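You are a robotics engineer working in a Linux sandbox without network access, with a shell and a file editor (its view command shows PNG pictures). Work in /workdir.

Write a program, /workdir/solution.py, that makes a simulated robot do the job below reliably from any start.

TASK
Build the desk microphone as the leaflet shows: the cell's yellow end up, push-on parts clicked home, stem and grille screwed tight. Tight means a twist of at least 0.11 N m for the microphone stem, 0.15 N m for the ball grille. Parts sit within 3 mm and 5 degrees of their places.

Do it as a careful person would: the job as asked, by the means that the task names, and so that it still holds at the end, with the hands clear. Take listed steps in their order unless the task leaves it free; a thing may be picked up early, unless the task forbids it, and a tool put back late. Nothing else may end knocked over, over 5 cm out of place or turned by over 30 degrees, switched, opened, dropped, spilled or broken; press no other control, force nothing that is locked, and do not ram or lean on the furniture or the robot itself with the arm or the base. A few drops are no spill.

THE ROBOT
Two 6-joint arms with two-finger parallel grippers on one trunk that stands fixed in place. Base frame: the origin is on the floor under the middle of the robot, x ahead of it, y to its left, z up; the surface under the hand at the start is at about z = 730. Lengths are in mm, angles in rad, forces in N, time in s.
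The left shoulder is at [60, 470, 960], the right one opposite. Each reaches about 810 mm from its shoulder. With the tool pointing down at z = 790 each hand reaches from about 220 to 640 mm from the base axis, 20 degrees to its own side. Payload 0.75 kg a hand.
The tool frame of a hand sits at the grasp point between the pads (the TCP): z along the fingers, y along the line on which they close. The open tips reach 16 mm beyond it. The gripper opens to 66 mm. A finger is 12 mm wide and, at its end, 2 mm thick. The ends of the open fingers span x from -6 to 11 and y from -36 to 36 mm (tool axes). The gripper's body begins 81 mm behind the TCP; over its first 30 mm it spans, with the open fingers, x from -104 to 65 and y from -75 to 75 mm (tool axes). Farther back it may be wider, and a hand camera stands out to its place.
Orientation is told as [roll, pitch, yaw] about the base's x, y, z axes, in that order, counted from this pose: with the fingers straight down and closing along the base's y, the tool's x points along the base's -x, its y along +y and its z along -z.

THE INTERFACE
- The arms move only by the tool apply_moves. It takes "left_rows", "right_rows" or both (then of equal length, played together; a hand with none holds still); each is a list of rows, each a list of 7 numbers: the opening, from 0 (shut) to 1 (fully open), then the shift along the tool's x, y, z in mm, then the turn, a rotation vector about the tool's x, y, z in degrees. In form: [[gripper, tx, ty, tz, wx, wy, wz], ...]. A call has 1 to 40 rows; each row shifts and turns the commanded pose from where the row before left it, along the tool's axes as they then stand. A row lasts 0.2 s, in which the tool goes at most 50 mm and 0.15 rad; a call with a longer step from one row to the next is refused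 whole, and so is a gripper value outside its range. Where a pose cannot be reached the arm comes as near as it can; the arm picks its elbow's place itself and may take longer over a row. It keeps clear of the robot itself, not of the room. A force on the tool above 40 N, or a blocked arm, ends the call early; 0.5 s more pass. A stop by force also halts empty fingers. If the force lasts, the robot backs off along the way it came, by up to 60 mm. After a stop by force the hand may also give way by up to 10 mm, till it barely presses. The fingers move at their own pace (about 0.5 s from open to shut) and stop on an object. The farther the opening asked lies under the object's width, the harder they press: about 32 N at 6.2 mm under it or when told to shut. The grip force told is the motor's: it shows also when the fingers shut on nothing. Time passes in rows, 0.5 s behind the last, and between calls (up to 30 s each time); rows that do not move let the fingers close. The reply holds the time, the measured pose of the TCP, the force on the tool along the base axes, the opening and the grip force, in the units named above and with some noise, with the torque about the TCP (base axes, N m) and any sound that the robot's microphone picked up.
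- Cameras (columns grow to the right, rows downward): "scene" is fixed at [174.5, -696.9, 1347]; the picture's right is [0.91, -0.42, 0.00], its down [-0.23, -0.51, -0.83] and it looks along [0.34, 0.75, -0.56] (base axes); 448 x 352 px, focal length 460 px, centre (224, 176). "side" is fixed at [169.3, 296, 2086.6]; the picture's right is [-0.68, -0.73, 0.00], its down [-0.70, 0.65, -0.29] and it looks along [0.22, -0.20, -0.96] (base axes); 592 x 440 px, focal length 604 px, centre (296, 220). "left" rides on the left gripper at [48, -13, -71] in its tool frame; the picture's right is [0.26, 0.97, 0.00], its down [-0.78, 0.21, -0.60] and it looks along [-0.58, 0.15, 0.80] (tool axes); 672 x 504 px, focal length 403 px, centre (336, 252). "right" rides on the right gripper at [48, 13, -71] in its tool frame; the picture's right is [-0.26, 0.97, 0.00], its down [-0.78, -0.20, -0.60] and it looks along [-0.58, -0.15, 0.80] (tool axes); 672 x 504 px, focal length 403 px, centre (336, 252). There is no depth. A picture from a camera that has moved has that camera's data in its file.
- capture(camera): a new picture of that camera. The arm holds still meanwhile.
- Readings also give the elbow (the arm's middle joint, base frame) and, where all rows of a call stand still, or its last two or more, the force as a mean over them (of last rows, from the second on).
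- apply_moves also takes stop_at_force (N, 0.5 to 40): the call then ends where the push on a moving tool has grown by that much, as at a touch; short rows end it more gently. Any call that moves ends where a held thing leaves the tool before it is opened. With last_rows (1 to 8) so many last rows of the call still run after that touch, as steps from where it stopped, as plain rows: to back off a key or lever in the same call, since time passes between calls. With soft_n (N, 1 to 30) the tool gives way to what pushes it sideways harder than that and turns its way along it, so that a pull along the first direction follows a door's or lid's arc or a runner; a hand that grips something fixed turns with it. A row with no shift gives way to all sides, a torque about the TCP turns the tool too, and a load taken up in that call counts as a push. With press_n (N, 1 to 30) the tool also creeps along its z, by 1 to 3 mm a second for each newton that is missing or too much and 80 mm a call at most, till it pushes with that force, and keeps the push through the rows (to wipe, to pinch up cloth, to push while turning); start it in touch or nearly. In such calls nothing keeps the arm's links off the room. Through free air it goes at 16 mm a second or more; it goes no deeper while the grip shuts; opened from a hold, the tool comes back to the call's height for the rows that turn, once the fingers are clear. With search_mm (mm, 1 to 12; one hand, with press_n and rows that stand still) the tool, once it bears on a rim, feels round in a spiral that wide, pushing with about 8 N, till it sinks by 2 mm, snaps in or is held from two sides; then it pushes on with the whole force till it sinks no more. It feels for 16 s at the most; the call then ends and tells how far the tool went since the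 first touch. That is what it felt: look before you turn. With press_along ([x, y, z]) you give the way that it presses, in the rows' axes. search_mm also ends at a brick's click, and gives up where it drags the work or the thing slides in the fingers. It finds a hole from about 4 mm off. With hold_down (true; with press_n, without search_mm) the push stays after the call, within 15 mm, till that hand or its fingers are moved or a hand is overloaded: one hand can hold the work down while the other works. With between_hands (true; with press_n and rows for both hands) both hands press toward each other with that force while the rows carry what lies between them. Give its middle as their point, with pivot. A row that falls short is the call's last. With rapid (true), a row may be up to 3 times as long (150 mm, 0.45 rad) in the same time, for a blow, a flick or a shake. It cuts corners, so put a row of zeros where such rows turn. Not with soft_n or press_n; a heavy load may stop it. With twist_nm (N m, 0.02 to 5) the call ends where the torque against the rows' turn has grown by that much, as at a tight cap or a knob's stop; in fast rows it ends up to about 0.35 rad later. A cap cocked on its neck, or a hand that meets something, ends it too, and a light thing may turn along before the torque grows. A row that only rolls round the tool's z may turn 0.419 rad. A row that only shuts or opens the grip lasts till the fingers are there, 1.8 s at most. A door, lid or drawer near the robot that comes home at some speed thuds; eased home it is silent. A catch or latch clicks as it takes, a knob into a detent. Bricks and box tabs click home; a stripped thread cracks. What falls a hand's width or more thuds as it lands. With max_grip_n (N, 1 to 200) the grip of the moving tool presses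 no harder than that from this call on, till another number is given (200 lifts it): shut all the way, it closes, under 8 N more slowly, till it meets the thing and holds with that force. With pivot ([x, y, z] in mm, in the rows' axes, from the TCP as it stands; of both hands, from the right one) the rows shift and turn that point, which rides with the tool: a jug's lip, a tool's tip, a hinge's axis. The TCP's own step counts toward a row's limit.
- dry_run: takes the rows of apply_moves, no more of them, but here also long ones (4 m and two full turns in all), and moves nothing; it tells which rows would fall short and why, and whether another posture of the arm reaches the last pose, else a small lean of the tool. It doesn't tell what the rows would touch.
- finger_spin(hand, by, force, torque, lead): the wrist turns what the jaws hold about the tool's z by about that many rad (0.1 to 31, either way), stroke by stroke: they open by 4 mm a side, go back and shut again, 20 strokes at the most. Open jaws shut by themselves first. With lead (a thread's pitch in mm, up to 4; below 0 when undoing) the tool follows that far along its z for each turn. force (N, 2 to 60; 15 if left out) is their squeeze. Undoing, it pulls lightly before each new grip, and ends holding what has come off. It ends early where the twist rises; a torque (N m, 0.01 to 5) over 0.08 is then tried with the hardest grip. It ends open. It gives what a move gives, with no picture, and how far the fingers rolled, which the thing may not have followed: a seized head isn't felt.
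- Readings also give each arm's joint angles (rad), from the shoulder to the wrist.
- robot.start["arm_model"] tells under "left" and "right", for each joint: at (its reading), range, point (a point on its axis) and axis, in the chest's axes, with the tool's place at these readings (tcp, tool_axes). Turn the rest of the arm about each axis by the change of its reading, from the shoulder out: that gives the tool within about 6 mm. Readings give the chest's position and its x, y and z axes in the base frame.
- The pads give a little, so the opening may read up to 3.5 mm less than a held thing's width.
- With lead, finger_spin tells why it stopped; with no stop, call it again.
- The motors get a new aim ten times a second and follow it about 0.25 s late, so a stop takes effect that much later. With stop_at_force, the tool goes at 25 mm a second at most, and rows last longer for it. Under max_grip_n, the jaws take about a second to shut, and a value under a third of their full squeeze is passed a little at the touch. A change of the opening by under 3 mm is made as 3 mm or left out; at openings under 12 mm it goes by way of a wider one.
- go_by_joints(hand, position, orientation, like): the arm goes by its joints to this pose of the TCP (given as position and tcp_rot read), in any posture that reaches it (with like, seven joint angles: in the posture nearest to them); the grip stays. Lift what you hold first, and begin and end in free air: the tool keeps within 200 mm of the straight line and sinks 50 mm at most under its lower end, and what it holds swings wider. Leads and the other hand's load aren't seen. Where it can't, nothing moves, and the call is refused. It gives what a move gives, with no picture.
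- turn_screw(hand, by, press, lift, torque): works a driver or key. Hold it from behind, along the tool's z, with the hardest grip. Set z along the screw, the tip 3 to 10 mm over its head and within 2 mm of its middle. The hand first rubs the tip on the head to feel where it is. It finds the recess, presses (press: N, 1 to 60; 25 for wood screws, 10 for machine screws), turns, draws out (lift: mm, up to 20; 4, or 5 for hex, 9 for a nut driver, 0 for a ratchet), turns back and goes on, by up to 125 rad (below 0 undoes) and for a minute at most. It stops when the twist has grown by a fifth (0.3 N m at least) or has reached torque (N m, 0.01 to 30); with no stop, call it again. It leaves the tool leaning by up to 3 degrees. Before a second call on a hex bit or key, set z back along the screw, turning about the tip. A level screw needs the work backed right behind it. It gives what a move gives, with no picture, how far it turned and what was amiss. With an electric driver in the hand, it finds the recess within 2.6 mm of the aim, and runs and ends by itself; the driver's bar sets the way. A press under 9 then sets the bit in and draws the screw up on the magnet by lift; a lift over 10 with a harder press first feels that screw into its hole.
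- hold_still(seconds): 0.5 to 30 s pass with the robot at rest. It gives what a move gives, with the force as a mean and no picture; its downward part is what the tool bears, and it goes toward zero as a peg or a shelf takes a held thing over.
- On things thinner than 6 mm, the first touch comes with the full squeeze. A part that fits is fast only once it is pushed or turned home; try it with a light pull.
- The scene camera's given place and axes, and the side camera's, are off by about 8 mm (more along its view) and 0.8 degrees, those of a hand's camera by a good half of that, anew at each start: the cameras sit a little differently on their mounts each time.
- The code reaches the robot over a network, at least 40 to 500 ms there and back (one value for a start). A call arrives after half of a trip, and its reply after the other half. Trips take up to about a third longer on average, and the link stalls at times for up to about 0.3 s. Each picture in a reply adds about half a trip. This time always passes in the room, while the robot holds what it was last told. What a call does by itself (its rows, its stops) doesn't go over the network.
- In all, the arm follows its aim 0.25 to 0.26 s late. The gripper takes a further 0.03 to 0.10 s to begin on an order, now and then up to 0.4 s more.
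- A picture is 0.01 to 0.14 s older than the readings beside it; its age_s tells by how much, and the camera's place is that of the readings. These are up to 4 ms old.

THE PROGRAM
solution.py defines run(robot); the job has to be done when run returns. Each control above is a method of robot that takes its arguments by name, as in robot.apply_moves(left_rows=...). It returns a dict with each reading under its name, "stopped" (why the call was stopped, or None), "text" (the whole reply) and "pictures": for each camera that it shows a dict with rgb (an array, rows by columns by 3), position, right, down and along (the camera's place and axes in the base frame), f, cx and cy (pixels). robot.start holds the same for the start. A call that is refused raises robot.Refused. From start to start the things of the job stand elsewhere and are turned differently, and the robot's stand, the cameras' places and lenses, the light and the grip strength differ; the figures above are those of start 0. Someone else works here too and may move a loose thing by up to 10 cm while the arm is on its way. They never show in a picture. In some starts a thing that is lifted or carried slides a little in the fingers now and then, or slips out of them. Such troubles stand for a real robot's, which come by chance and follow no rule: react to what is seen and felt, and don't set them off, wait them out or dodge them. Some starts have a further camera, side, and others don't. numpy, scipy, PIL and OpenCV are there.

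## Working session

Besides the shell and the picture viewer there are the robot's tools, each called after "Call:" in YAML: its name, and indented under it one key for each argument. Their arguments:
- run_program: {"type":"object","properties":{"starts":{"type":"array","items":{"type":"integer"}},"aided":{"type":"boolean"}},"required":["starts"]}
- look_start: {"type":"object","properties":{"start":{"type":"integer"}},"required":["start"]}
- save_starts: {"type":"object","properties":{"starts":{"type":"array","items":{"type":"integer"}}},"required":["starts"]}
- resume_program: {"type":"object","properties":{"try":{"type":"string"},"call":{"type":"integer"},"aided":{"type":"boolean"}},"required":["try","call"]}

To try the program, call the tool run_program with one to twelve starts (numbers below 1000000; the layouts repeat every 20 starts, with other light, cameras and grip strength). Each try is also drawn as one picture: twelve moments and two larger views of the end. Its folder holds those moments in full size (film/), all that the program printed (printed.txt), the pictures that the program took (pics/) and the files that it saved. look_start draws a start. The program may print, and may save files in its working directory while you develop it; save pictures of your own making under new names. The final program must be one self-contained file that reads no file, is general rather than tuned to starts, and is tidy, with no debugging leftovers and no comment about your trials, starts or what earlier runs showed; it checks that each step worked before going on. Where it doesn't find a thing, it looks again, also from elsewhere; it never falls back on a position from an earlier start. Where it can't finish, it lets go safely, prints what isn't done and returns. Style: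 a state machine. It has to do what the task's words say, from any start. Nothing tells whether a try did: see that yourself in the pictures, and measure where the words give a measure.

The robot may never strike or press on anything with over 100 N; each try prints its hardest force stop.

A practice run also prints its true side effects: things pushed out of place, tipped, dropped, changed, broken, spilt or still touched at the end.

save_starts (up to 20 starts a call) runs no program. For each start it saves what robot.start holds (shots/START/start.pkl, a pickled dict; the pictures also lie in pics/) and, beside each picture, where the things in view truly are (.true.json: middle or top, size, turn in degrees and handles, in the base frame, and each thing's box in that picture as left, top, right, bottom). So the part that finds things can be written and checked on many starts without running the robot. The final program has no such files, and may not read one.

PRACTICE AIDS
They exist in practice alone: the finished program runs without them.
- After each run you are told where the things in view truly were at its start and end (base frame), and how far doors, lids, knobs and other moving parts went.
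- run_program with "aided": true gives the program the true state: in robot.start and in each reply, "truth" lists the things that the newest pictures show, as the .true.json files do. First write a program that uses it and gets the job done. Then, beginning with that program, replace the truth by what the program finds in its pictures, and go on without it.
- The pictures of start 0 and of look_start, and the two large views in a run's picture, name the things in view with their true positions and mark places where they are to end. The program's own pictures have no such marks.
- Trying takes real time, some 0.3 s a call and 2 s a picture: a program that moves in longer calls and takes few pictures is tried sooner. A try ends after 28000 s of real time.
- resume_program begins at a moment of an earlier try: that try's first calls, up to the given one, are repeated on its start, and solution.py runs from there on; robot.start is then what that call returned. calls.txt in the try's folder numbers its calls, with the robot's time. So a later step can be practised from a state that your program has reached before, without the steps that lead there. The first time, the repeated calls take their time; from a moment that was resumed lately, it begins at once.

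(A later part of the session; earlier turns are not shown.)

```bash
cd /workdir; ls; ls dev src runs; cat src/a_base.py src/b_arm.py
```

```text
dev
pics
runs
shots
solution.py
src
start0
v
dev:
cal.pkl
cal24.pkl
design.py
design2.py
fing.py
fits.pkl
geo.py
kin.py
lay.py
ld.py
leaf.py
leaf1.py
leaf2.py
leaf3.py
leaf4.py
leaf5.py
leaf6.py
leaf7.py
leafpose.pkl
lib0.py
lib1.py
lib2.py
lib3.py
mont.py
plot.py
seq.py
t.py
tex.pkl
wrap.py
x_1.py
x_10.py
x_11.py
x_12.py
x_13.py
x_14.py
x_15.py
x_16.py
x_17.py
x_2.py
x_20.py
x_21.py
x_22.py
x_3.py
x_4.py
x_5.py
x_6.py
x_7.py
x_8.py
x_9.py
x_cal.py
x_geo.py

runs:
002_start0
003_start0
003_start11
003_start5
004_start11
005_start11
006_start11
007_start11
008_start11
009_start11
010_start11
011_start11
012_start11
013_start11
014_start11
015_start11
016_start11
017_start0
017_start11
017_start26
017_start5
018_start11
019_start11
020_start11
021_start11
022_start11
023_start11
024_start0
024_start1
024_start2
024_start3
024_start4
024_start5
024_start6
024_start7
024_start8
024_start9
025_start1
025_start7
026_start1

src:
a_base.py
b_arm.py
c_view.py
d_calib.py
"""Builds the desk microphone with two soft-jointed arms and their hand cameras.

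The program is a state machine (class Job).  It calibrates both arms on the
leaflet, finds the parts, draws the base to where a hand can stand upright
over it, and fits the parts in the leaflet's order.  Every state checks its
result by sight, sound or touch before the next one begins.

Lengths are in mm, angles in rad unless named degrees, forces in N.
"""
import itertools
from collections import namedtuple

import cv2
import numpy as np
from scipy.optimize import least_squares
from scipy.spatial.transform import Rotation


# ---------------------------------------------------------------- geometry

EX, EY, UP = np.eye(3)
DOWNWARD = np.diag([-1.0, 1.0, -1.0])       # tool axes with the fingers down
BOARD_Z, TABLE_Z = 740.0, 730.0

Pose = namedtuple("Pose", "p R")


class Trouble(Exception):
    """A step did not work; the state machine decides what follows."""


def vec(*values):
    return np.array(values, float)


def norm(v):
    return np.linalg.norm(v, axis=-1)


def unit(v):
    return v / np.maximum(norm(v), 1e-9)[..., None]


def turn(rotvec):
    return cv2.Rodrigues(np.array(rotvec, float))[0]


def rotvec(R):
    return Rotation.from_matrix(R).as_rotvec()


def rot_y(a):
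    c, s = np.cos(a), np.sin(a)
    return np.array([[c, 0, s], [0, 1, 0], [-s, 0, c]])


def rot_z(a):
    c, s = np.cos(a), np.sin(a)
    return np.array([[c, -s, 0], [s, c, 0], [0, 0, 1]])


def tool_axes(roll=0.0, pitch=0.0, yaw=0.0):
    """Tool axes for roll, pitch and yaw in degrees from 'fingers down'."""
    roll, pitch, yaw = np.radians([roll, pitch, yaw])
    return rot_z(yaw) @ rot_y(pitch) @ turn(EX * roll) @ DOWNWARD


def bearing(v):
    return np.arctan2(v[1], v[0])


def wrap(a):
    return (a + np.pi) % (2 * np.pi) - np.pi


def at_height(p, z):
    return vec(p[0], p[1], z)


# -------------------------------------------------------------- kinematics

UPPER_ARM, FOREARM, WRIST_TO_TCP = vec(59.55, 0, 300), 300.0, 199.7
JOINT_LOW = vec(-3.05, -1.81, 0.2, -3.05, -1.83, -3.05)
JOINT_HIGH = vec(3.05, 1.22, 3.1, 3.05, 2.19, 3.05)
JOINT_STIFFNESS = vec(43, 265, 227, 10.4, 37, 10.4)            # N m / rad
FINGER_END, FULL_OPENING = 15.75, 66.0
CAMERA_TURN = {"left": (-0.5441, -0.4188, 1.2639), "right": (-0.4487, -0.5827, 1.7593)}


def within_limits(q, margin):
    return q is not None and bool(((q > JOINT_LOW + margin) & (q < JOINT_HIGH - margin)).all())


class Chain:
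    """One arm's kinematics, with the errors of its joints and mounts.

    errors: mount turn (3), mount shift (3), offsets of joints 2 to 6 (5),
    camera shift (3) and camera turn (3).  All zero gives the arm as it is read.
    """

    def __init__(self, side, errors=np.zeros(17)):
        self.side, self.errors = side, errors
        self.sign = 1 if side == "right" else -1
        self.mount = turn(errors[0:3])
        self.shoulder = vec(60, -470 * self.sign, 960) + errors[3:6]
        self.offsets = np.r_[0, errors[6:11]]
        self.camera = Pose(vec(48, 12.7 * self.sign, -70.6) + errors[11:14],
                           turn(errors[14:17]) @ turn(CAMERA_TURN[side]))

    def links(self, q):
        """The TCP's pose, and a point on and the direction of each joint axis."""
        q, s = q + self.offsets, self.sign
        upper = self.mount @ rot_z(s * q[0]) @ rot_y(q[1])
        fore = upper @ rot_y(q[2])
        hand = fore @ rot_z(s * q[3]) @ rot_y(q[4])
        elbow = self.shoulder + upper @ UPPER_ARM
        wrist = elbow + fore[:, 2] * FOREARM
        points = np.array([self.shoulder, self.shoulder, elbow, wrist, wrist, wrist])
        axes = np.array([s * self.mount[:, 2], upper[:, 1], upper[:, 1],
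                         s * fore[:, 2], hand[:, 1], s * hand[:, 2]])
        return Pose(wrist + hand[:, 2] * WRIST_TO_TCP, hand @ rot_z(s * q[5])), points, axes

    def tool(self, q):
        return self.links(q)[0]

    def eye(self, q):
        p, R = self.tool(q)
        return Pose(p + R @ self.camera.p, R @ self.camera.R)

    def jacobian(self, q, tip):
        """How a point fixed in the tool shifts (3 rows) and turns (3 rows) with the joints."""
        (p, R), points, axes = self.links(q)
        return np.vstack([np.cross(axes, p + R @ tip - points).T, axes.T])

    def joints(self, p, R, like=None):
        """Joint angles for a TCP pose, with the wrist nearest to `like`; None if out of reach."""
        w = self.mount.T @ (p - R[:, 2] * WRIST_TO_TCP - self.shoulder)
        upper, crook = norm(UPPER_ARM), np.arctan2(UPPER_ARM[0], UPPER_ARM[2])
        cosine = (w @ w - upper ** 2 - FOREARM ** 2) / (2 * upper * FOREARM)
        if abs(cosine) > 1:
            return None
        bend = np.arccos(cosine)
        lift = np.arctan2(norm(w[:2]), w[2]) - np.arctan2(FOREARM * np.sin(bend), upper + FOREARM * cosine)
        M = (self.mount @ rot_z(bearing(w)) @ rot_y(lift + bend)).T @ R
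        q = vec(self.sign * bearing(w), lift - crook, bend + crook, self.sign * bearing(M[:, 2]),
                np.arccos(np.clip(M[2, 2], -1, 1)), self.sign * np.arctan2(M[2, 1], -M[2, 0]))
        flipped = np.r_[q[:3], wrap(q[3] + np.pi), -q[4], wrap(q[5] + np.pi)]
        like = np.zeros(6) if like is None else like
        q = min(q, flipped, key=lambda a: np.abs(a - like)[3:] @ vec(3, 1, 1))
        return q - self.offsets


# ------------------------------------------------------------------ motion

class Link:
    """The robot, with its newest readings and what it has heard."""

    def __init__(self, robot):
        self.robot, self.readings, self.heard = robot, robot.start, ""

    def call(self, control, **arguments):
        try:
            reply = getattr(self.robot, control)(**arguments)
        except self.robot.Refused as refusal:
            raise Trouble(f"{control} was refused: {refusal}")
        if "left_position" in reply:
            self.readings = reply
        self.heard += str(reply.get("heard") or "")
        return reply


class Arm:
    """One arm, steered in joint space against the sag and friction of its joints.

    `tip` is the point, fixed in the tool, that the moves place; `aim` holds the
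    joint angles last commanded and `goal` the pose that they were meant to give.
    """

    def __init__(self, link, side):
        self.link, self.side = link, side
        self.read = self.chain = Chain(side)
        self.tip, self.trim = np.zeros(3), np.zeros(6)
        self.opening = min(self.width, FULL_OPENING)
        self.aim, self.goal, self.aim_known = self.q, self.pose, False

    def reading(self, name):
        return np.array(self.link.readings[f"{self.side}_{name}"], float)

    @property
    def width(self):
        return float(self.reading("width"))

    @property
    def q(self):
        """The joint readings, sharpened by the finer reading of the TCP's pose."""
        q = np.delete(self.reading("joint angles"), 2)
        p, R = self.read.tool(q)
        axes = tool_axes(*np.degrees(self.reading("tcp_rot")))
        weight = 1 / np.repeat([50, 0.6], 3)
        A = np.vstack([self.read.jacobian(q, np.zeros(3)) * weight[:, None] * 1e3, np.eye(6) * 1e3])
        b = np.r_[np.r_[self.reading("position") - p, rotvec(axes @ R.T)] * weight * 1e3, np.zeros(6)]
        return q + np.linalg.lstsq(A, b, rcond=None)[0]

    @property
    def pose(self):
        """Where the tip truly is, and the tool's true axes."""
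        p, R = self.chain.tool(self.q)
        return Pose(p + R @ self.tip, R)

    def joints(self, p, R, like=None):
        return self.chain.joints(p - R @ self.tip, R, like)

    def send(self, path, **options):
        """Commands a list of joint vectors; True if the call ran to its end."""
        if not all(within_limits(q, 0) for q in path):
            raise Trouble(f"the {self.side} arm cannot reach that far")
        poses = [self.read.tool(q) for q in [self.aim, *path]]
        rows = [[self.opening / FULL_OPENING, *(a.R.T @ (b.p - a.p)), *np.degrees(rotvec(a.R.T @ b.R))]
                for a, b in zip(poses, poses[1:])]
        rows = np.array(rows).tolist()
        for i in range(0, len(rows), 40):
            reply = self.link.call("apply_moves", **{self.side + "_rows": rows[i:i + 40]}, **options)
            if reply["stopped"]:
                self.aim, self.goal, self.aim_known = self.q, self.pose, False
                self.trim = np.zeros(6)
                return False
        self.aim = path[-1]
        return True

    def compensate(self, q, motion):
        """The command that brings the joints to q when they arrive with this motion."""
        tool, (shoulder, _, elbow, wrist, *_), axes = self.read.links(q)
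        hand = wrist + tool.R[:, 2] * 75
        masses = ((0.8, shoulder + 0.65 * (elbow - shoulder)), (1.1, (elbow + wrist) / 2), (1.1, hand))
        loads = [9.81e-3 * axes[1] @ np.cross(UP, sum(m * (c - pivot) for m, c in borne))
                 for pivot, borne in ((shoulder, masses), (elbow, masses[1:]))]
        sag = vec(0, 2.1 * loads[0], 2.3 * loads[1], 0, 0, 0)
        friction = vec(5, 4 + loads[0], 6.5, 2.5, 2, 4.3)
        return q + 1e-3 * (friction * np.clip(motion / 0.003, -1, 1) - sag) + self.trim

    def synchronise(self):
        """Makes the robot's commanded pose equal to `aim` again, as it is not after a stop."""
        q = self.compensate(self.q, 0)
        p, R = self.read.tool(q)
        try:
            reply = self.link.call("go_by_joints", hand=self.side, position=p.tolist(),
                                   orientation=Rotation.from_matrix(R @ DOWNWARD).as_euler("xyz").tolist(),
                                   like=np.insert(q, 2, 0).tolist())
        except Trouble:
            return
        self.aim, self.aim_known = q, not reply["stopped"]

    def sweep(self, waypoints):
        """Goes through joint vectors on straight lines in joint space."""
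        self.trim = np.zeros(6)
        before = [self.q, *waypoints][-2]
        stops = [self.compensate(q, 0) for q in waypoints[:-1]]
        stops.append(self.compensate(waypoints[-1], (waypoints[-1] - before) / 5))
        path = []
        for a, b in zip([self.aim, *stops], stops):
            poses = [self.read.tool(q) for q in np.linspace(a, b, 13)]
            rows = max(max(norm(u.p - v.p) / 35, norm(rotvec(u.R.T @ v.R)) / 0.12)
                       for u, v in zip(poses, poses[1:])) * 12
            path += list(np.linspace(a, b, int(rows) + 2)[1:])
        p, R = self.chain.tool(waypoints[-1])
        self.goal = Pose(p + R @ self.tip, R)
        if not self.send(path):
            raise Trouble(f"the {self.side} arm was stopped on its way")

    def set_opening(self, opening):
        self.opening = float(np.clip(opening, 0, FULL_OPENING))
        self.send([self.aim])

    def look(self):
        picture = self.link.call("capture", camera=self.side)["pictures"][self.side]
        R = np.array([picture[k] for k in ("right", "down", "along")]).T @ self.read.camera.R.T
        q = self.read.joints(picture["position"] - R @ self.read.camera.p, R, self.q)
        if q is None or np.abs(q - self.q).max() > 0.02:
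            q = self.q
        return View(picture, self.chain, q, self.width)
```

```bash
cd /workdir; cat src/c_view.py src/d_calib.py; cat dev/wrap.py dev/ld.py dev/x_20.py
```

```text
# ---------------------------------------------------------------- pictures

def finger_corners(width, depth):
    """Corners of the +y finger's cross-section this far behind its end (tool axes)."""
    return np.array([[x, width / 2 + y, FINGER_END - depth]
                     for x in (8.06 + 0.206 * depth, -1.75 - 0.349 * depth)
                     for y in (0.096 * depth, 2.07 + 0.429 * depth)])


def sample(image, uv, border=cv2.BORDER_REPLICATE):
    """The image's values at pixel positions of any array shape."""
    flat = np.clip(uv, -1e4, 1e4).astype(np.float32).reshape(-1, 2)
    padded = np.vstack([flat, np.zeros((-len(flat) % 1024 or 1024, 2), np.float32)]).reshape(-1, 1024, 2)
    values = cv2.remap(image, padded, None, cv2.INTER_LINEAR, borderMode=border)
    return values.reshape(-1, *image.shape[2:])[:len(flat)].reshape(*uv.shape[:-1], *image.shape[2:])


class View:
    """A hand camera's picture and the arm posture that it was taken in."""

    def __init__(self, picture, chain, q, width):
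        self.rgb = np.ascontiguousarray(picture["rgb"], np.uint8)
        self.focal, self.centre = picture["f"], vec(picture["cx"], picture["cy"]) - 0.5
        self.q, self.width = q, width
        self.place(chain)

    def place(self, chain):
        """Sets the camera's pose by these kinematics and masks the hand's own fingers."""
        self.side, self.eye, self.tool = chain.side, chain.eye(self.q), chain.tool(self.q)
        self.unhidden = np.ones(self.rgb.shape[:2], np.float32)
        root = vec(29, self.width / 2 + 30, -46)
        corners = np.vstack([finger_corners(self.width, 0), finger_corners(self.width, 68), root])
        for mirror in (1, -1):
            outline = self.project(self.tool.p + (corners * (1, mirror, 1)) @ self.tool.R.T)
            cv2.fillConvexPoly(self.unhidden, cv2.convexHull(outline.round().astype(np.int32)), 0)
        self.unhidden = cv2.erode(self.unhidden, np.ones((7, 7)))

    def project(self, points):
        local = (points - self.eye.p) @ self.eye.R
        return local[..., :2] / np.maximum(local[..., 2:], 1.0) * self.focal + self.centre

    def rays(self, uv):
        local = (uv - self.centre) / self.focal
        return unit(np.concatenate([local, np.ones_like(local[..., :1])], -1)) @ self.eye.R.T

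    def on_level(self, uv, z):
        """Where the rays through these pixels meet a level plane."""
        rays = self.rays(uv)
        return self.eye.p + rays * (z - self.eye.p[2]) / np.minimum(rays[..., 2:], -0.05)

    def shows(self, uv):
        return sample(self.unhidden, uv, cv2.BORDER_CONSTANT) > 0.99


# ------------------------------------------------------------- calibration
# The leaflet is flat and rich in detail.  Marks matched between pictures of it,
# from varied postures of both arms, give the errors of joints and mounts.

LEAFLET_LEAN, LEAFLET_SIZE, LEAFLET_FOOT_Z = np.radians(30), (420.0, 297.0), 746.0
LEAFLET_AXES = rot_y(LEAFLET_LEAN) @ np.array([-EY, UP, -EX]).T      # across, up the sheet, facing
ERROR_SPREAD = np.repeat([0.006, 0.04, 6, 0.07, 4, 0.008], [2, 1, 3, 5, 3, 3])


def sheet_points(foot_x, coordinates):
    return vec(foot_x, 0, LEAFLET_FOOT_Z) + coordinates @ LEAFLET_AXES[:, :2].T


def flatten(view, foot_x):
    """The view as seen square on to the leaflet's plane: grey image, mask and source pixels."""
    grid = np.stack(np.meshgrid(np.arange(-400, 400, 0.8), np.arange(-50, 360, 0.8)), -1)
    uv = view.project(sheet_points(foot_x, grid))
    grey = sample(cv2.cvtColor(view.rgb, cv2.COLOR_RGB2GRAY), uv)
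    mask = cv2.erode(view.shows(uv).astype(np.uint8), np.ones((13, 13)))
    white = np.percentile(grey[mask > 0], 90) if mask.any() else 255
    return np.clip(grey * (230.0 / max(white, 20)), 0, 255).astype(np.uint8), mask, uv.astype(np.float32)


def match_marks(views, foot_x, tolerance):
    """Rows [view a, view b, pixel in a, pixel in b] of marks that lie on one plane."""
    sift, matcher, marks, rows = cv2.SIFT_create(700), cv2.BFMatcher(), [], []
    for view in views:
        grey, mask, uv = flatten(view, foot_x)
        keys, descriptors = sift.detectAndCompute(grey, mask)
        places = np.array([k.pt for k in keys]).reshape(-1, 2) - 0.25
        marks.append((places, descriptors, sample(uv, places)))
    for a, b in itertools.combinations(range(len(views)), 2):
        if min(len(marks[a][0]), len(marks[b][0])) < 20:
            continue
        pairs = np.array([(m.queryIdx, m.trainIdx) for m, n in matcher.knnMatch(marks[a][1], marks[b][1], k=2)
                          if m.distance < 0.75 * n.distance]).reshape(-1, 2)
        if len(pairs) < 15:
            continue
        _, agree = cv2.findHomography(marks[a][0][pairs[:, 0]], marks[b][0][pairs[:, 1]], cv2.RANSAC, tolerance)
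        if agree is not None and agree.sum() >= 15:
            pairs = pairs[agree.ravel() > 0]
            pairs = pairs[::len(pairs) // 60 + 1]
            rows += [[a, b, *marks[a][2][i], *marks[b][2][j]] for i, j in pairs]
    return np.array(rows).reshape(-1, 6)


def calibrate(views):
    """Returns both arms' chains and the x of the leaflet's foot."""
    def chains(x):
        return {"left": Chain("left", x[:17] * ERROR_SPREAD), "right": Chain("right", x[17:34] * ERROR_SPREAD)}

    def misfit(x):
        arms = chains(x)
        places, axes = map(np.array, zip(*[arms[view.side].eye(view.q) for view in views]))
        rays = np.einsum("nij,nj->ni", axes[first], directions)
        height = (places[first] - sheet_points(x[34], np.zeros(2))) @ LEAFLET_AXES[:, 2]
        points = places[first] - rays * (height / (rays @ LEAFLET_AXES[:, 2]))[:, None]
        local = np.einsum("nij,ni->nj", axes[second], points - places[second])
        return local[:, :2] / local[:, 2:] * focal - (marks[:, 4:] - centre)

    x, focal, centre = np.r_[np.zeros(34), 570], views[0].focal, views[0].centre
    for tolerance, scales in ((2.0, (50, 5, 1)), (1.5, (0.5,))):
        marks = match_marks(views, x[34], tolerance)
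        if len(marks) < 300:
            raise Trouble("the leaflet was not seen well enough to calibrate the arms")
        first, second = marks[:, :2].T.astype(int)
        directions = np.c_[(marks[:, 2:4] - centre) / focal, np.ones(len(marks))]
        for scale in scales:
            for _ in range(3):
                weight = 0.5 / np.sqrt(1 + (norm(misfit(x)) / scale) ** 2)[:, None] / scale
                x = least_squares(lambda x: np.r_[(misfit(x) * weight).ravel(), x[:34]], x,
                                  method="lm", max_nfev=3 * len(x)).x
        for view in views:
            view.place(chains(x)[view.side])
    if np.median(norm(misfit(x))) > 1.0:
        raise Trouble("the calibration does not fit the pictures")
    calibrate.debug = (marks, misfit(x))
    return chains(x), x[34]


import pickle, time
np.set_printoptions(suppress=True,linewidth=220,precision=2)
TR={}
def things(o):
    t=o['truth']; t=t['things'] if isinstance(t,dict) else t
    return {a['name'].split()[-1]:a for a in t}
class Log:
    def __init__(s,robot):
        s.r=robot; s.log=[]; s.start=robot.start; s.Refused=robot.Refused; s.add('start',{},robot.start)
    def add(s,n,k,o):
        d={a:b for a,b in o.items() if a!='pictures'}
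        d['pictures']={c:{**{a:b for a,b in p.items() if a!='rgb'},'png':cv2.imencode('.png',p['rgb'][:,:,::-1])[1]} for c,p in o.get('pictures',{}).items() if c in ('left','right')}
        s.log.append(dict(name=n,args=k,out=d))
        if o.get('truth'): TR.update(things(o))
    def __getattr__(s,n):
        f=getattr(s.r,n)
        def g(**k):
            o=f(**k); s.add(n,k,o)
            return o
        return g
    def save(s): pickle.dump(s.log,open('log.pkl','wb'))
import sys,glob,pickle,os,time
for f in sorted(glob.glob('/workdir/src/*.py')): exec(compile(open(f).read(),f,'exec'))
np.set_printoptions(suppress=True,linewidth=220,precision=2)
def things(o):
    t=o['truth']; t=t['things'] if isinstance(t,dict) else t
    return {a['name'].split()[-1]:a for a in t}
def getlog(run): return pickle.load(open(f'/workdir/runs/{run}/log.pkl','rb'))
class Fake: pass
def armat(o,side):
    l=Fake(); l.readings=o; return Arm(l,side)
def tile(ims,cols,out='/workdir/v/a.png'):
    h=max(i.shape[0] for i in ims); w=max(i.shape[1] for i in ims)
    ims=[cv2.copyMakeBorder(i,0,h-i.shape[0],0,w-i.shape[1],0) for i in ims]
    while len(ims)%cols: ims.append(ims[0]*0)
    cv2.imwrite(out,np.vstack([np.hstack(ims[r:r+cols]) for r in range(0,len(ims),cols)]))
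def getviews(log,chains=None):
    out=[]; TR={}
    for i,e in enumerate(log):
        if 'left_position' in e['out']: last=e['out']
        if e['out'].get('truth'): TR={**TR,**things(e['out'])}
        if e['name']=='capture':
            for c,p in e['out']['pictures'].items():
                p=dict(p); p['rgb']=cv2.imdecode(p['png'],1)[:,:,::-1]
                A=armat(last,c); A.link.call=lambda *a,**k:{'pictures':{c:p}}
                if chains: A.chain=chains[c]
                v=A.look(); v.i=i; v.truth=TR; v.seen=things(e['out']) if e['out'].get('truth') else {}; out.append(v)
    return out
def static_truth(s):
    import json
    T={}
    for f in glob.glob(f'/workdir/shots/{s%20}/pics/*.true.json'):
        for t in json.load(open(f))['things']: T[t['name'].split()[-1]]=t
    return T
class View:
    def __init__(s,*a): pass
CAL=[(380,320,1060,-25,-50,-15),(280,270,880,-25,-30,-20),(400,80,880,-5,-35,-55),(400,60,1040,-35,5,-25),(360,220,960,40,0,-75),(270,220,870,20,-30,-45),(270,180,980,15,-50,-55),(400,50,1040,-10,-50,20)]
SUR=[(310,60,1030,0,20,0),(350,230,1060,0,20,-80),(320,180,1050,0,20,-20),(320,390,1040,0,20,-10),(300,500,1030,0,20,-20)]
def run(robot):
    r=Log(robot)
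    try:
        link=Link(r); arms=[Arm(link,s) for s in ('left','right')]
        def go(A,v):
            m=-A.chain.sign; A.sweep([A.joints(vec(v[0],m*v[1],v[2]),tool_axes(m*v[3],v[4],m*v[5]))])
        for A in arms: A.synchronise(); go(A,(250,420,1020,0,0,-15))
        for A in arms:
            for v in CAL+SUR:
                go(A,v); A.look(); e=(A.q-A.joints(*A.goal))*1e3
                if abs(e).max()>9: print(A.side,v,e.round())
            go(A,(250,420,1020,0,0,-15))
    finally: r.save()
```

```bash
cd /workdir; cat dev/lib3.py; cat dev/geo.py; cat dev/lay.py; cat dev/mont.py; cat shots/0/pics/000_scene.true.json | head -c 3000
```

```text
CAMR={'left':mat([-0.5441,-0.4188,1.2639]),'right':mat([-0.4487,-0.5827,1.7593])}
CAMT={'left':np.array([48.0,-12.7,-70.6]),'right':np.array([48.0,12.7,-70.6])}
np.set_printoptions(suppress=True,linewidth=200,precision=2)
Z=np.array([0,0,1.]); STIFF=np.array([43,265,227,10.4,37,10.4])
TR={}
def c(n): return np.array(TR[n]['centre'])
class Log:
    def __init__(s,robot):
        s.r=robot; s.log=[]; s.last=robot.start; s.Refused=robot.Refused; s.add('start',{},robot.start)
    def add(s,n,k,o):
        d={a:b for a,b in o.items() if a!='pictures'}
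        d['pictures']={c:{**{a:b for a,b in p.items() if a!='rgb'},'png':cv2.imencode('.png',p['rgb'][:,:,::-1])[1]} for c,p in o.get('pictures',{}).items()}
        s.log.append(dict(name=n,args=k,out=d))
        if o.get('truth'): TR.update(things(o))
    def __getattr__(s,n):
        f=getattr(s.r,n)
        def g(**k):
            o=f(**k); s.add(n,k,o)
            if 'left_position' in o: s.last=o
            return o
        return g
    def note(s,**k): s.log[-1].update(k)
    def save(s): pickle.dump(s.log,open('log.pkl','wb'))
class Arm:
    def __init__(s,robot,side,x):
        s.r=robot; s.side=side; s.g=min(1,s.w/66); s.x=x; s.qc=s.q; s.bias=np.zeros(6); s.tip=np.array([0,0,15.75])
    @property
    def w(s): return s.r.last[s.side+'_width']
    @property
    def q(s):
        o=s.r.last; q=q6(o,s.side); p=np.array(o[s.side+'_position']); R=rpy2R(o[s.side+'_tcp_rot'])
        for i in range(2):
            P,G=fk(s.side,q); W=np.r_[[1/0.05]*3,[1/0.0006]*3]
            A=np.vstack([jac(s.side,q)*W[:,None],np.eye(6)/0.001]); b=np.r_[np.r_[p-P,rv(R@G.T)]*W,(q6(o,s.side)-q)/0.001]
            q=q+np.linalg.lstsq(A,b,rcond=None)[0]
        return q
    def true(s,q):
        x=s.x; P,R=fk(s.side,q+x[:6]); S=shoulder(s.side); T=mat(np.r_[x[15:17],0])
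        return S+T@(P-S)+x[12:15]*100,T@R
    @property
    def pose(s): return s.true(s.q)
    @property
    def at(s): P,R=s.pose; return P+R@s.tip
    def joints(s,t,R,like=None):
        x=s.x; S=shoulder(s.side); T=mat(np.r_[x[15:17],0])
        q=ik(s.side,S+T.T@(np.array(t)-R@s.tip-x[12:15]*100-S),T.T@R,like)
        return None if q is None else q-x[:6]
    def send(s,qs,g=None,**k):
        if g is not None: s.g=g
        rows=[]
        for q in qs:
            assert ok(q,0),('unreachable',q)
            p0,R0_=fk(s.side,s.qc); p1,R1=fk(s.side,q)
            rows.append([float(v) for v in np.r_[s.g,R0_.T@(p1-p0),np.degrees(rv(R0_.T@R1))]]); s.qc=q
        for i in range(0,len(rows),40):
            o=s.r.apply_moves(**{s.side+'_rows':rows[i:i+40]},**k); s.r.note(side=s.side,qc=s.qc,g=s.g)
        return o
    def drive(s,q,dq=0):
        P,G,pts,ax=fk(s.side,q,True); S,_,E,W=pts[:4]; hand=W+G[:,2]*75
        g2=9.81e-3*ax[1]@np.cross(0.8*0.65*(E-S)+1.1*((E+W)/2-S)+1.1*(hand-S),-Z); g3=9.81e-3*ax[2]@np.cross(1.1*(W-E)/2+1.1*(hand-E),-Z)
        play=np.array([5,4+g2,6.5,2.5,2,4.3])*1e-3
        return q-np.array([0,2.1*g2,2.3*g3,0,0,0])*1e-3+play*np.clip(dq/0.003,-1,1)+s.bias
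    def jump(s,t,R,q=None,tag='jump'):
        if q is None: q=s.joints(t,R)
        s.t=np.array(t,float); s.R=R; s.bias=np.zeros(6); q=s.drive(q,(q-s.q)/5)
        for n in range(2,200):
            qs=np.linspace(s.qc,q,n); F=[fk(s.side,a) for a in qs]
            if all(np.linalg.norm(a[0]-b[0])<35 and np.linalg.norm(rv(a[1].T@b[1]))<0.12 for a,b in zip(F,F[1:])): break
        o=s.send(list(qs[1:])); s.say(tag,o); return o
    def sync(s):
        q=s.q; P,G=fk(s.side,q); s.bias=np.zeros(6); s.t=s.at; s.R=s.pose[1]
        try: s.r.go_by_joints(hand=s.side,position=P.tolist(),orientation=R2rpy(G).tolist(),like=np.insert(q,2,0).tolist())
        except s.r.Refused as e: print('sync refused',e)
        s.qc=q; s.r.note(side=s.side,qc=s.qc,g=s.g)
    def go(s,t,R=None,g=None,step=30,wait=0,tag=None,force=None,**k):
        if R is None: R=s.R
        p0,R0_=s.t,s.R; s.t=np.array(t,float); s.R=R
        w=rv(R0_.T@R); d=s.t-p0
        n=max(1,int(np.ceil(max(np.linalg.norm(d)/step,np.linalg.norm(w)/0.1))))
        qs=np.array([s.joints(p0+d*i/n,R0_@mat(w*i/n),s.qc) for i in range(n+1)])
        cmd=[s.drive(b,b-a) for a,b in zip(qs,qs[1:])]
        if force is not None: cmd[-1]=s.drive(qs[-1],qs[-1]-s.joints(s.t+Z*3,R,s.qc))-s.J()[2]*1e-3*force/STIFF
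        o=s.send(cmd+[cmd[-1]]*wait,g,**k)
        if tag: s.say(tag,o)
        return o
    def J(s):
        P,R,pts,ax=fk(s.side,s.q+s.x[:6],True); T=P+R@s.tip
        return np.array([np.cross(a,T-p) for a,p in zip(ax,pts)]).T
    def steer(s,t,gain=0.7):
        e=(t-s.at)[:2]; s.bias[3:5]+=gain*np.linalg.solve(s.J()[:2,3:5],e); return np.linalg.norm(e)
    def lower(s,t,tol=0.7,tag='lower'):
        for i in range(30):
            h=s.at[2]-t[2]; step=np.clip(h*0.45,min(2.5,max(h,0)),max(7,h-25))
            if h<0.5: step=0
            o=s.go(V(t[0],t[1],s.t[2]-step),step=15); e=np.linalg.norm((t-s.at)[:2])
            if s.at[2]-t[2]<0.5 and (e<tol or i>16): break
            s.steer(t)
        s.say(tag+str(i),o); return o
    def insert(s,t,depth,fmax=5,step=2,df=2,steer=0.4):
        f=0; o=None
        for i in range(60):
            z=s.at[2]; lead=s.t[2]-z if i==0 else lead
            if z<t[2]-depth+0.3: break
            o=s.go(V(t[0],t[1],z+lead-step),force=f,tag=f'f{f}'); moved=z-s.at[2]
            s.steer(t,steer)
            if o.get('heard') or o['stopped']: break
            if moved>0.6*step: f=max(0,f-2*df)
            elif f>=fmax: break
            else: f+=df
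        return o
    def say(s,tag,o):
        P,R=s.pose; extra={k:v for k,v in o.items() if not k.startswith(('left','right','chest')) and k not in ('text','clock','truth','pictures') and v is not None}
        print(len(s.r.log)-1,s.side[0],tag,'at',s.at.round(1),'err',(s.at-s.t).round(1),np.degrees(rv(R@s.R.T)).round(1),'F',o[s.side+'_ft_force'],'Tz',o[s.side+'_wrist_torque'][2],'w',o[s.side+'_width'],extra or '')
    def cap(s,cam=None,tag=''):
        o=s.r.capture(camera=cam or s.side); p=o['pictures'][cam or s.side]
        if cam is None:
            c=s.side; Rr=np.array([p['right'],p['down'],p['along']]).T@CAMR[c].T; q=ik(c,p['position']-Rr@CAMT[c],Rr,like=s.q)
            P,R=s.true(q); s.r.note(side=c,tag=tag,P=P,R=R,Pc=P+R@(CAMT[c]+s.x[6:9]*100),Rc=R@mat(s.x[9:12])@CAMR[c])
        return o
    def grip(s,g,tag='grip',**k):
        o=s.send([s.qc],g=g,**k); s.say(tag,o); return o
    def relax(s):
        s.t=s.at; s.R=s.pose[1]; s.bias=np.zeros(6); s.send(list(np.linspace(s.qc,s.drive(s.q),4)[1:]))
    def resync(s):
        s.qc=s.q; s.bias=np.zeros(6); s.t=s.at
def things(o): 
    t=o['truth']; t=t['things'] if isinstance(t,dict) else t
    return {a['name'].split()[-1]:a for a in t}
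def setup(robot,s):
    r=Log(robot); fits=pickle.load(open('/workdir/dev/fits.pkl','rb'))
    return r,Arm(r,'left',fits[s,'left']),Arm(r,'right',fits[s,'right'])
def resume(robot,s,run,call):
    log=pickle.load(open(f'/workdir/runs/{run}/log.pkl','rb'))[:call+1]
    if 'left_position' not in robot.start: robot.start.update({k:v for k,v in [e['out'] for e in log if 'left_position' in e['out']][-1].items() if k!='pictures'})
    r,L,R=setup(robot,s); r.log=log
    for e in log:
        if e['out'].get('truth'): TR.update(things(e['out']))
    for A in (L,R):
        es=[e for e in log if e.get('side')==A.side and 'qc' in e]
        if es: A.qc=es[-1]['qc']; A.g=es[-1]['g']
        A.t=A.at; A.R=A.pose[1]
    return r,L,R
def natyaw(A,p): d=np.array(p)-shoulder(A.side); return np.degrees(np.arctan2(d[1],d[0]))
def tr(r,names,cam='side'):
    r.capture(camera=cam); T=TR; print('   ',{n:(T[n]['centre'],T[n]['yaw'],T[n]['tilt']) for n in names.split() if n in T}); return T
def V(*a): return np.array(a,float)
def park(A): A.tip=V(0,0,0); t=V(250,-400*sgn(A.side),1000); A.jump(t,D(0,0,natyaw(A,t)))
def pick(A,p,zt,w,x=3,zb=740,R=None):
    A.tip=V(x,0,15.75); p=V(p[0],p[1],zt); R=D(0,0,natyaw(A,p)) if R is None else R
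    A.jump(p+Z*100,R); A.grip(min(1,(w+18)/66)); A.go(p+Z*45); A.cap()
    A.lower(p); A.grip(0); A.cap()
    P,Rm=A.pose; A.tip=Rm.T@(V(p[0],p[1],zb)-P); A.tip[1]=0; print('tip',A.tip); A.t=A.at
    A.go(A.at+Z*70); A.cap()
def hover(A,t,R=None,h=60):
    R=D(0,0,natyaw(A,t)) if R is None else R
    A.jump(t+Z*h,R); A.lower(t+Z*2); A.cap()
def push(A,t,hs):
    for h in hs:
        o=A.go(t+Z*h,tag=f'h{h}')
        if o['stopped'] or o.get('heard'): break
    return o
def leave(A,w,h=70):
    A.relax(); A.grip(min(1,(w+14)/66)); A.go(A.at+Z*h,step=12)
def roll(A,to,dz=0,step=0.3,**k):
    q0=A.qc.copy(); n=max(1,int(np.ceil(abs(to-q0[5])/step))); q1=q0.copy()
    if dz:
        P,G=fk(A.side,q0); q1=ik(A.side,P+G[:,2]*dz,G,like=q0)
    q1[5]=to; rows=[]; o=None
    d=np.degrees((to-q0[5])/n)*sgn(A.side)
    o=A.r.apply_moves(**{A.side+'_rows':[[A.g,0,0,dz/n,0,0,d]]*n},**k); A.qc=q1
    if o['stopped']: A.qc=A.q
    A.r.note(side=A.side,qc=A.qc,g=A.g)
    return o
def rsay(A,o,tag):
    print(len(A.r.log)-1,tag,'at',A.at.round(1),'q6',round(A.q[5],3),'lag',round((A.q[5]-A.qc[5])*1e3),'Tz',o[A.side+'_wrist_torque'][2],'F',o[A.side+'_ft_force'],A.w,o.get('heard') or '',(o['stopped'] or '')[:40])
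def lift(A,c0,yaw,rad,length,h,phi=25):
    a=Rz(np.radians(yaw))@V(1,0,0); g=V(c0[0],c0[1],740+rad)+a*(h-length/2)
    Rg=D(0,phi,yaw); A.tip=V(2,0,8)
    print('grasp q',A.joints(g,Rg))
    A.jump(g+Z*100,Rg); A.grip((2*rad+20)/66); A.go(g+Z*50); A.cap(); A.lower(g,1); A.grip(0); A.cap()
    P,Rm=A.pose; A.tip=Rm.T@(g-a*h-P); A.tip[1]=0; A.t=A.at; A.go(A.at+Z*120); A.cap()
    return a,Rm
def stand(A,a,Rm,rad,spot):
    Rs=mat(np.cross(a,Z)*np.pi/2)@Rm; best=[]
    for y in range(0,360,10):
        Rr=Rz(np.radians(y))@Rs
        q=A.joints(spot,Rr,like=np.array([0,0,0,0,1,0]))
        if ok(q,0.2) and abs(q[4])>0.45 and q[2]>0.6: best.append((abs(q[3])+0.2*abs(q[5]),y,q))
    _,y,q=min(best); Rr=Rz(np.radians(y))@Rs; print(y,q)
    A.jump(spot+Z*90,Rr,A.joints(spot+Z*90,Rr,q)); A.cap(); A.go(spot+Z*8); [A.go(A.t-Z*2,tag='set') for i in range(5)]; A.cap()
    A.relax(); A.grip((2*rad+20)/66); A.cap(); A.go(A.at+Z*90,step=10); A.cap()
from leaf import *
def proj(p,X):
    Y=(np.asarray(X,float)-p['e']['Pc'])@p['e']['Rc']; return Y[...,:2]/Y[...,2:]*402.8+[335.5,251.5]
def rect(p,o,a,b,ra,rb,s=6,grid=10,gain=1.0):
    o,a,b=map(lambda v:np.array(v,float),(o,a,b))
    u=np.arange(ra[0],ra[1],1/s); v=np.arange(rb[1],rb[0],-1/s)
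    uv=proj(p,o+u[None,:,None]*a+v[:,None,None]*b).astype(np.float32)
    im=np.clip(cv2.remap(p['bgr'],uv[...,0],uv[...,1],cv2.INTER_CUBIC)*gain,0,255).astype(np.uint8)
    for x in range(int(np.ceil(ra[0]/grid))*grid,ra[1],grid):
        cv2.putText(im,str(x),(int((x-ra[0])*s)+1,10),0,0.35,(0,255,255))
        for y in range(int(np.ceil(rb[0]/grid))*grid,rb[1],grid):
            cv2.drawMarker(im,(int(round((x-ra[0])*s)),int(round((rb[1]-y)*s))),(0,0,255),cv2.MARKER_CROSS,5); cv2.putText(im,str(y),(0,int((rb[1]-y)*s)),0,0.35,(0,255,255))
    return im
def tile(ims,cols,out='/workdir/v/a.png'):
    h=max(i.shape[0] for i in ims); w=max(i.shape[1] for i in ims)
    ims=[cv2.copyMakeBorder(i,0,h-i.shape[0],0,w-i.shape[1],0) for i in ims]
    while len(ims)%cols: ims.append(ims[0]*0)
    cv2.imwrite(out,np.vstack([np.hstack(ims[r:r+cols]) for r in range(0,len(ims),cols)]))
def ray(p,uv): d=p['e']['Rc']@np.r_[(np.array(uv)-[335.5,251.5])/402.8,1]; return d/np.linalg.norm(d)
def prep(bgr): return cv2.GaussianBlur(np.sqrt(bgr.astype(np.float32)+4)*16,(0,0),0.8)
def edges(img,uv,n,k):
    t=np.arange(-k-1,k+1.01,0.5); tan=n[:,::-1]*[1,-1]; prof=0
    for a in (-1,0,1):
        q=(uv[:,None]+tan[:,None]*a+n[:,None]*t[None,:,None]).astype(np.float32)
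        prof=prof+cv2.remap(img,q[...,0],q[...,1],cv2.INTER_LINEAR,borderMode=cv2.BORDER_REPLICATE)/3
    g=np.linalg.norm(prof[:,2:]-prof[:,:-2],axis=2); t=t[1:-1]
    pk=(g[:,1:-1]>=g[:,2:])&(g[:,1:-1]>g[:,:-2])
    sc=np.where(pk,g[:,1:-1]*np.exp(-0.5*(t[1:-1]/k)**2),0); j=sc.argmax(1)+1; i=np.arange(len(uv))
    a,b,c=g[i,j-1],g[i,j],g[i,j+1]
    return t[j]+0.25*(a-c)/np.minimum(a-2*b+c,-1e-6),np.where(sc.max(1)>0,b,0)
import sys; sys.path.insert(0,'/workdir/dev')
from leaf import *
for s in range(20):
    T=truth(s); b=np.array(T['base']['centre'])
    print(s,'base',b[:2].round(), ' '.join(f"{n}({T[n]['centre'][0]:.0f},{T[n]['centre'][1]:.0f}"+(f",y{T[n]['yaw']:.0f}" if n in('stem','barrel') else '')+")" for n in 'cap knob stem barrel cell ring capsule grille'.split() if n in T))
print(list(T))
import sys,cv2,numpy as np,os
# usage: mont.py out cols scale rot files...
out,cols,sc,rot=sys.argv[1],int(sys.argv[2]),float(sys.argv[3]),int(sys.argv[4])
ims=[]
for f in sys.argv[5:]:
    crop=None
    if ':' in f: f,c=f.split(':'); crop=list(map(int,c.split(',')))
    i=cv2.imread(f)
    if crop: i=i[crop[1]:crop[3],crop[0]:crop[2]]
    if rot: i=i[::-1,::-1].copy()
    i=cv2.resize(i,None,fx=sc,fy=sc,interpolation=cv2.INTER_CUBIC if sc>1 else cv2.INTER_AREA)
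    cv2.putText(i,os.path.basename(f)[:-4],(3,14),0,0.5,(0,255,255),1)
    ims.append(i)
h=max(i.shape[0] for i in ims); w=max(i.shape[1] for i in ims)
ims=[cv2.copyMakeBorder(i,0,h-i.shape[0],0,w-i.shape[1],0) for i in ims]
while len(ims)%cols: ims.append(ims[0]*0)
cv2.imwrite(out,np.vstack([np.hstack(ims[r:r+cols]) for r in range(0,len(ims),cols)]))
{"time_s": 0.0, "things": [{"name": "microphone cell", "centre": [504.0, -329.0, 765.0], "size": [14.0, 14.0, 50.0], "yaw": 100.0, "tilt": 0, "foot_top_z": [740.0, 790.0], "box": [315, 308, 328, 336]}, {"name": "channel colour ring", "centre": [367.0, -157.0, 745.0], "size": [35.0, 35.0, 10.0], "yaw": 122.0, "tilt": 0, "foot_top_z": [740.0, 750.0], "box": [186, 274, 206, 293]}, {"name": "gain wheel knob", "centre": [432.0, 282.0, 748.0], "size": [22.0, 22.0, 17.0], "yaw": -44.0, "tilt": 0, "foot_top_z": [740.0, 757.0], "box": [151, 154, 157, 161]}, {"name": "talk button cap", "centre": [339.0, 24.0, 748.0], "size": [22.0, 22.0, 16.0], "yaw": -111.0, "tilt": 0, "foot_top_z": [740.0, 756.0], "box": [144, 220, 155, 233]}, {"name": "microphone stem", "centre": [364.0, 361.0, 750.0], "size": [21.0, 21.0, 72.0], "yaw": 39.0, "tilt": 90, "foot_top_z": [740.0, 761.0], "box": [108, 138, 131, 157]}, {"name": "microphone barrel", "centre": [356.0, 130.0, 756.0], "size": [32.0, 32.0, 87.0], "yaw": 9.0, "tilt": 90, "foot_top_z": [740.0, 772.0], "box": [122, 181, 163, 204]}, {"name": "ball grille", "centre": [572.0, -218.0, 768.0], "size": [49.0, 49.0, 56.0], "yaw": -110.0, "tilt": 0, "foot_top_z": [740.0, 795.0], "box": [302, 245, 333, 279]}, {"name": "microphone capsule", "centre": [393.0, -57.0, 753.0], "size": [24.0, 24.0, 27.0], "yaw": 159.0, "tilt": 0, "foot_top_z": [740.0, 767.0], "box": [182, 231, 196, 250]}, {"name": "microphone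 base", "centre": [473.0, 50.0, 758.0], "size": [140.0, 140.0, 36.0], "yaw": -90.0, "tilt": 0, "foot_top_z": [740.0, 776.0], "box": [173, 179, 239, 225]}, {"name": "microphone work board", "centre": [528.0, 50.0, 750.0], "size": [760.0, 530.0, 40.0], "yaw": -90.0, "tilt": 0, "foot_top_z": [730.0, 770.0], "box": [77, 113, 448, 352]}, {"name": "microphone leaflet", "centre": [692.0, 50.0, 873.0], "size": [420.0, 193.0, 265.0], "yaw": -90.0, "tilt": 0, "foot_top_z": [740.0, 1005.0], "box": [219, 38, 398, 247]}]}
```

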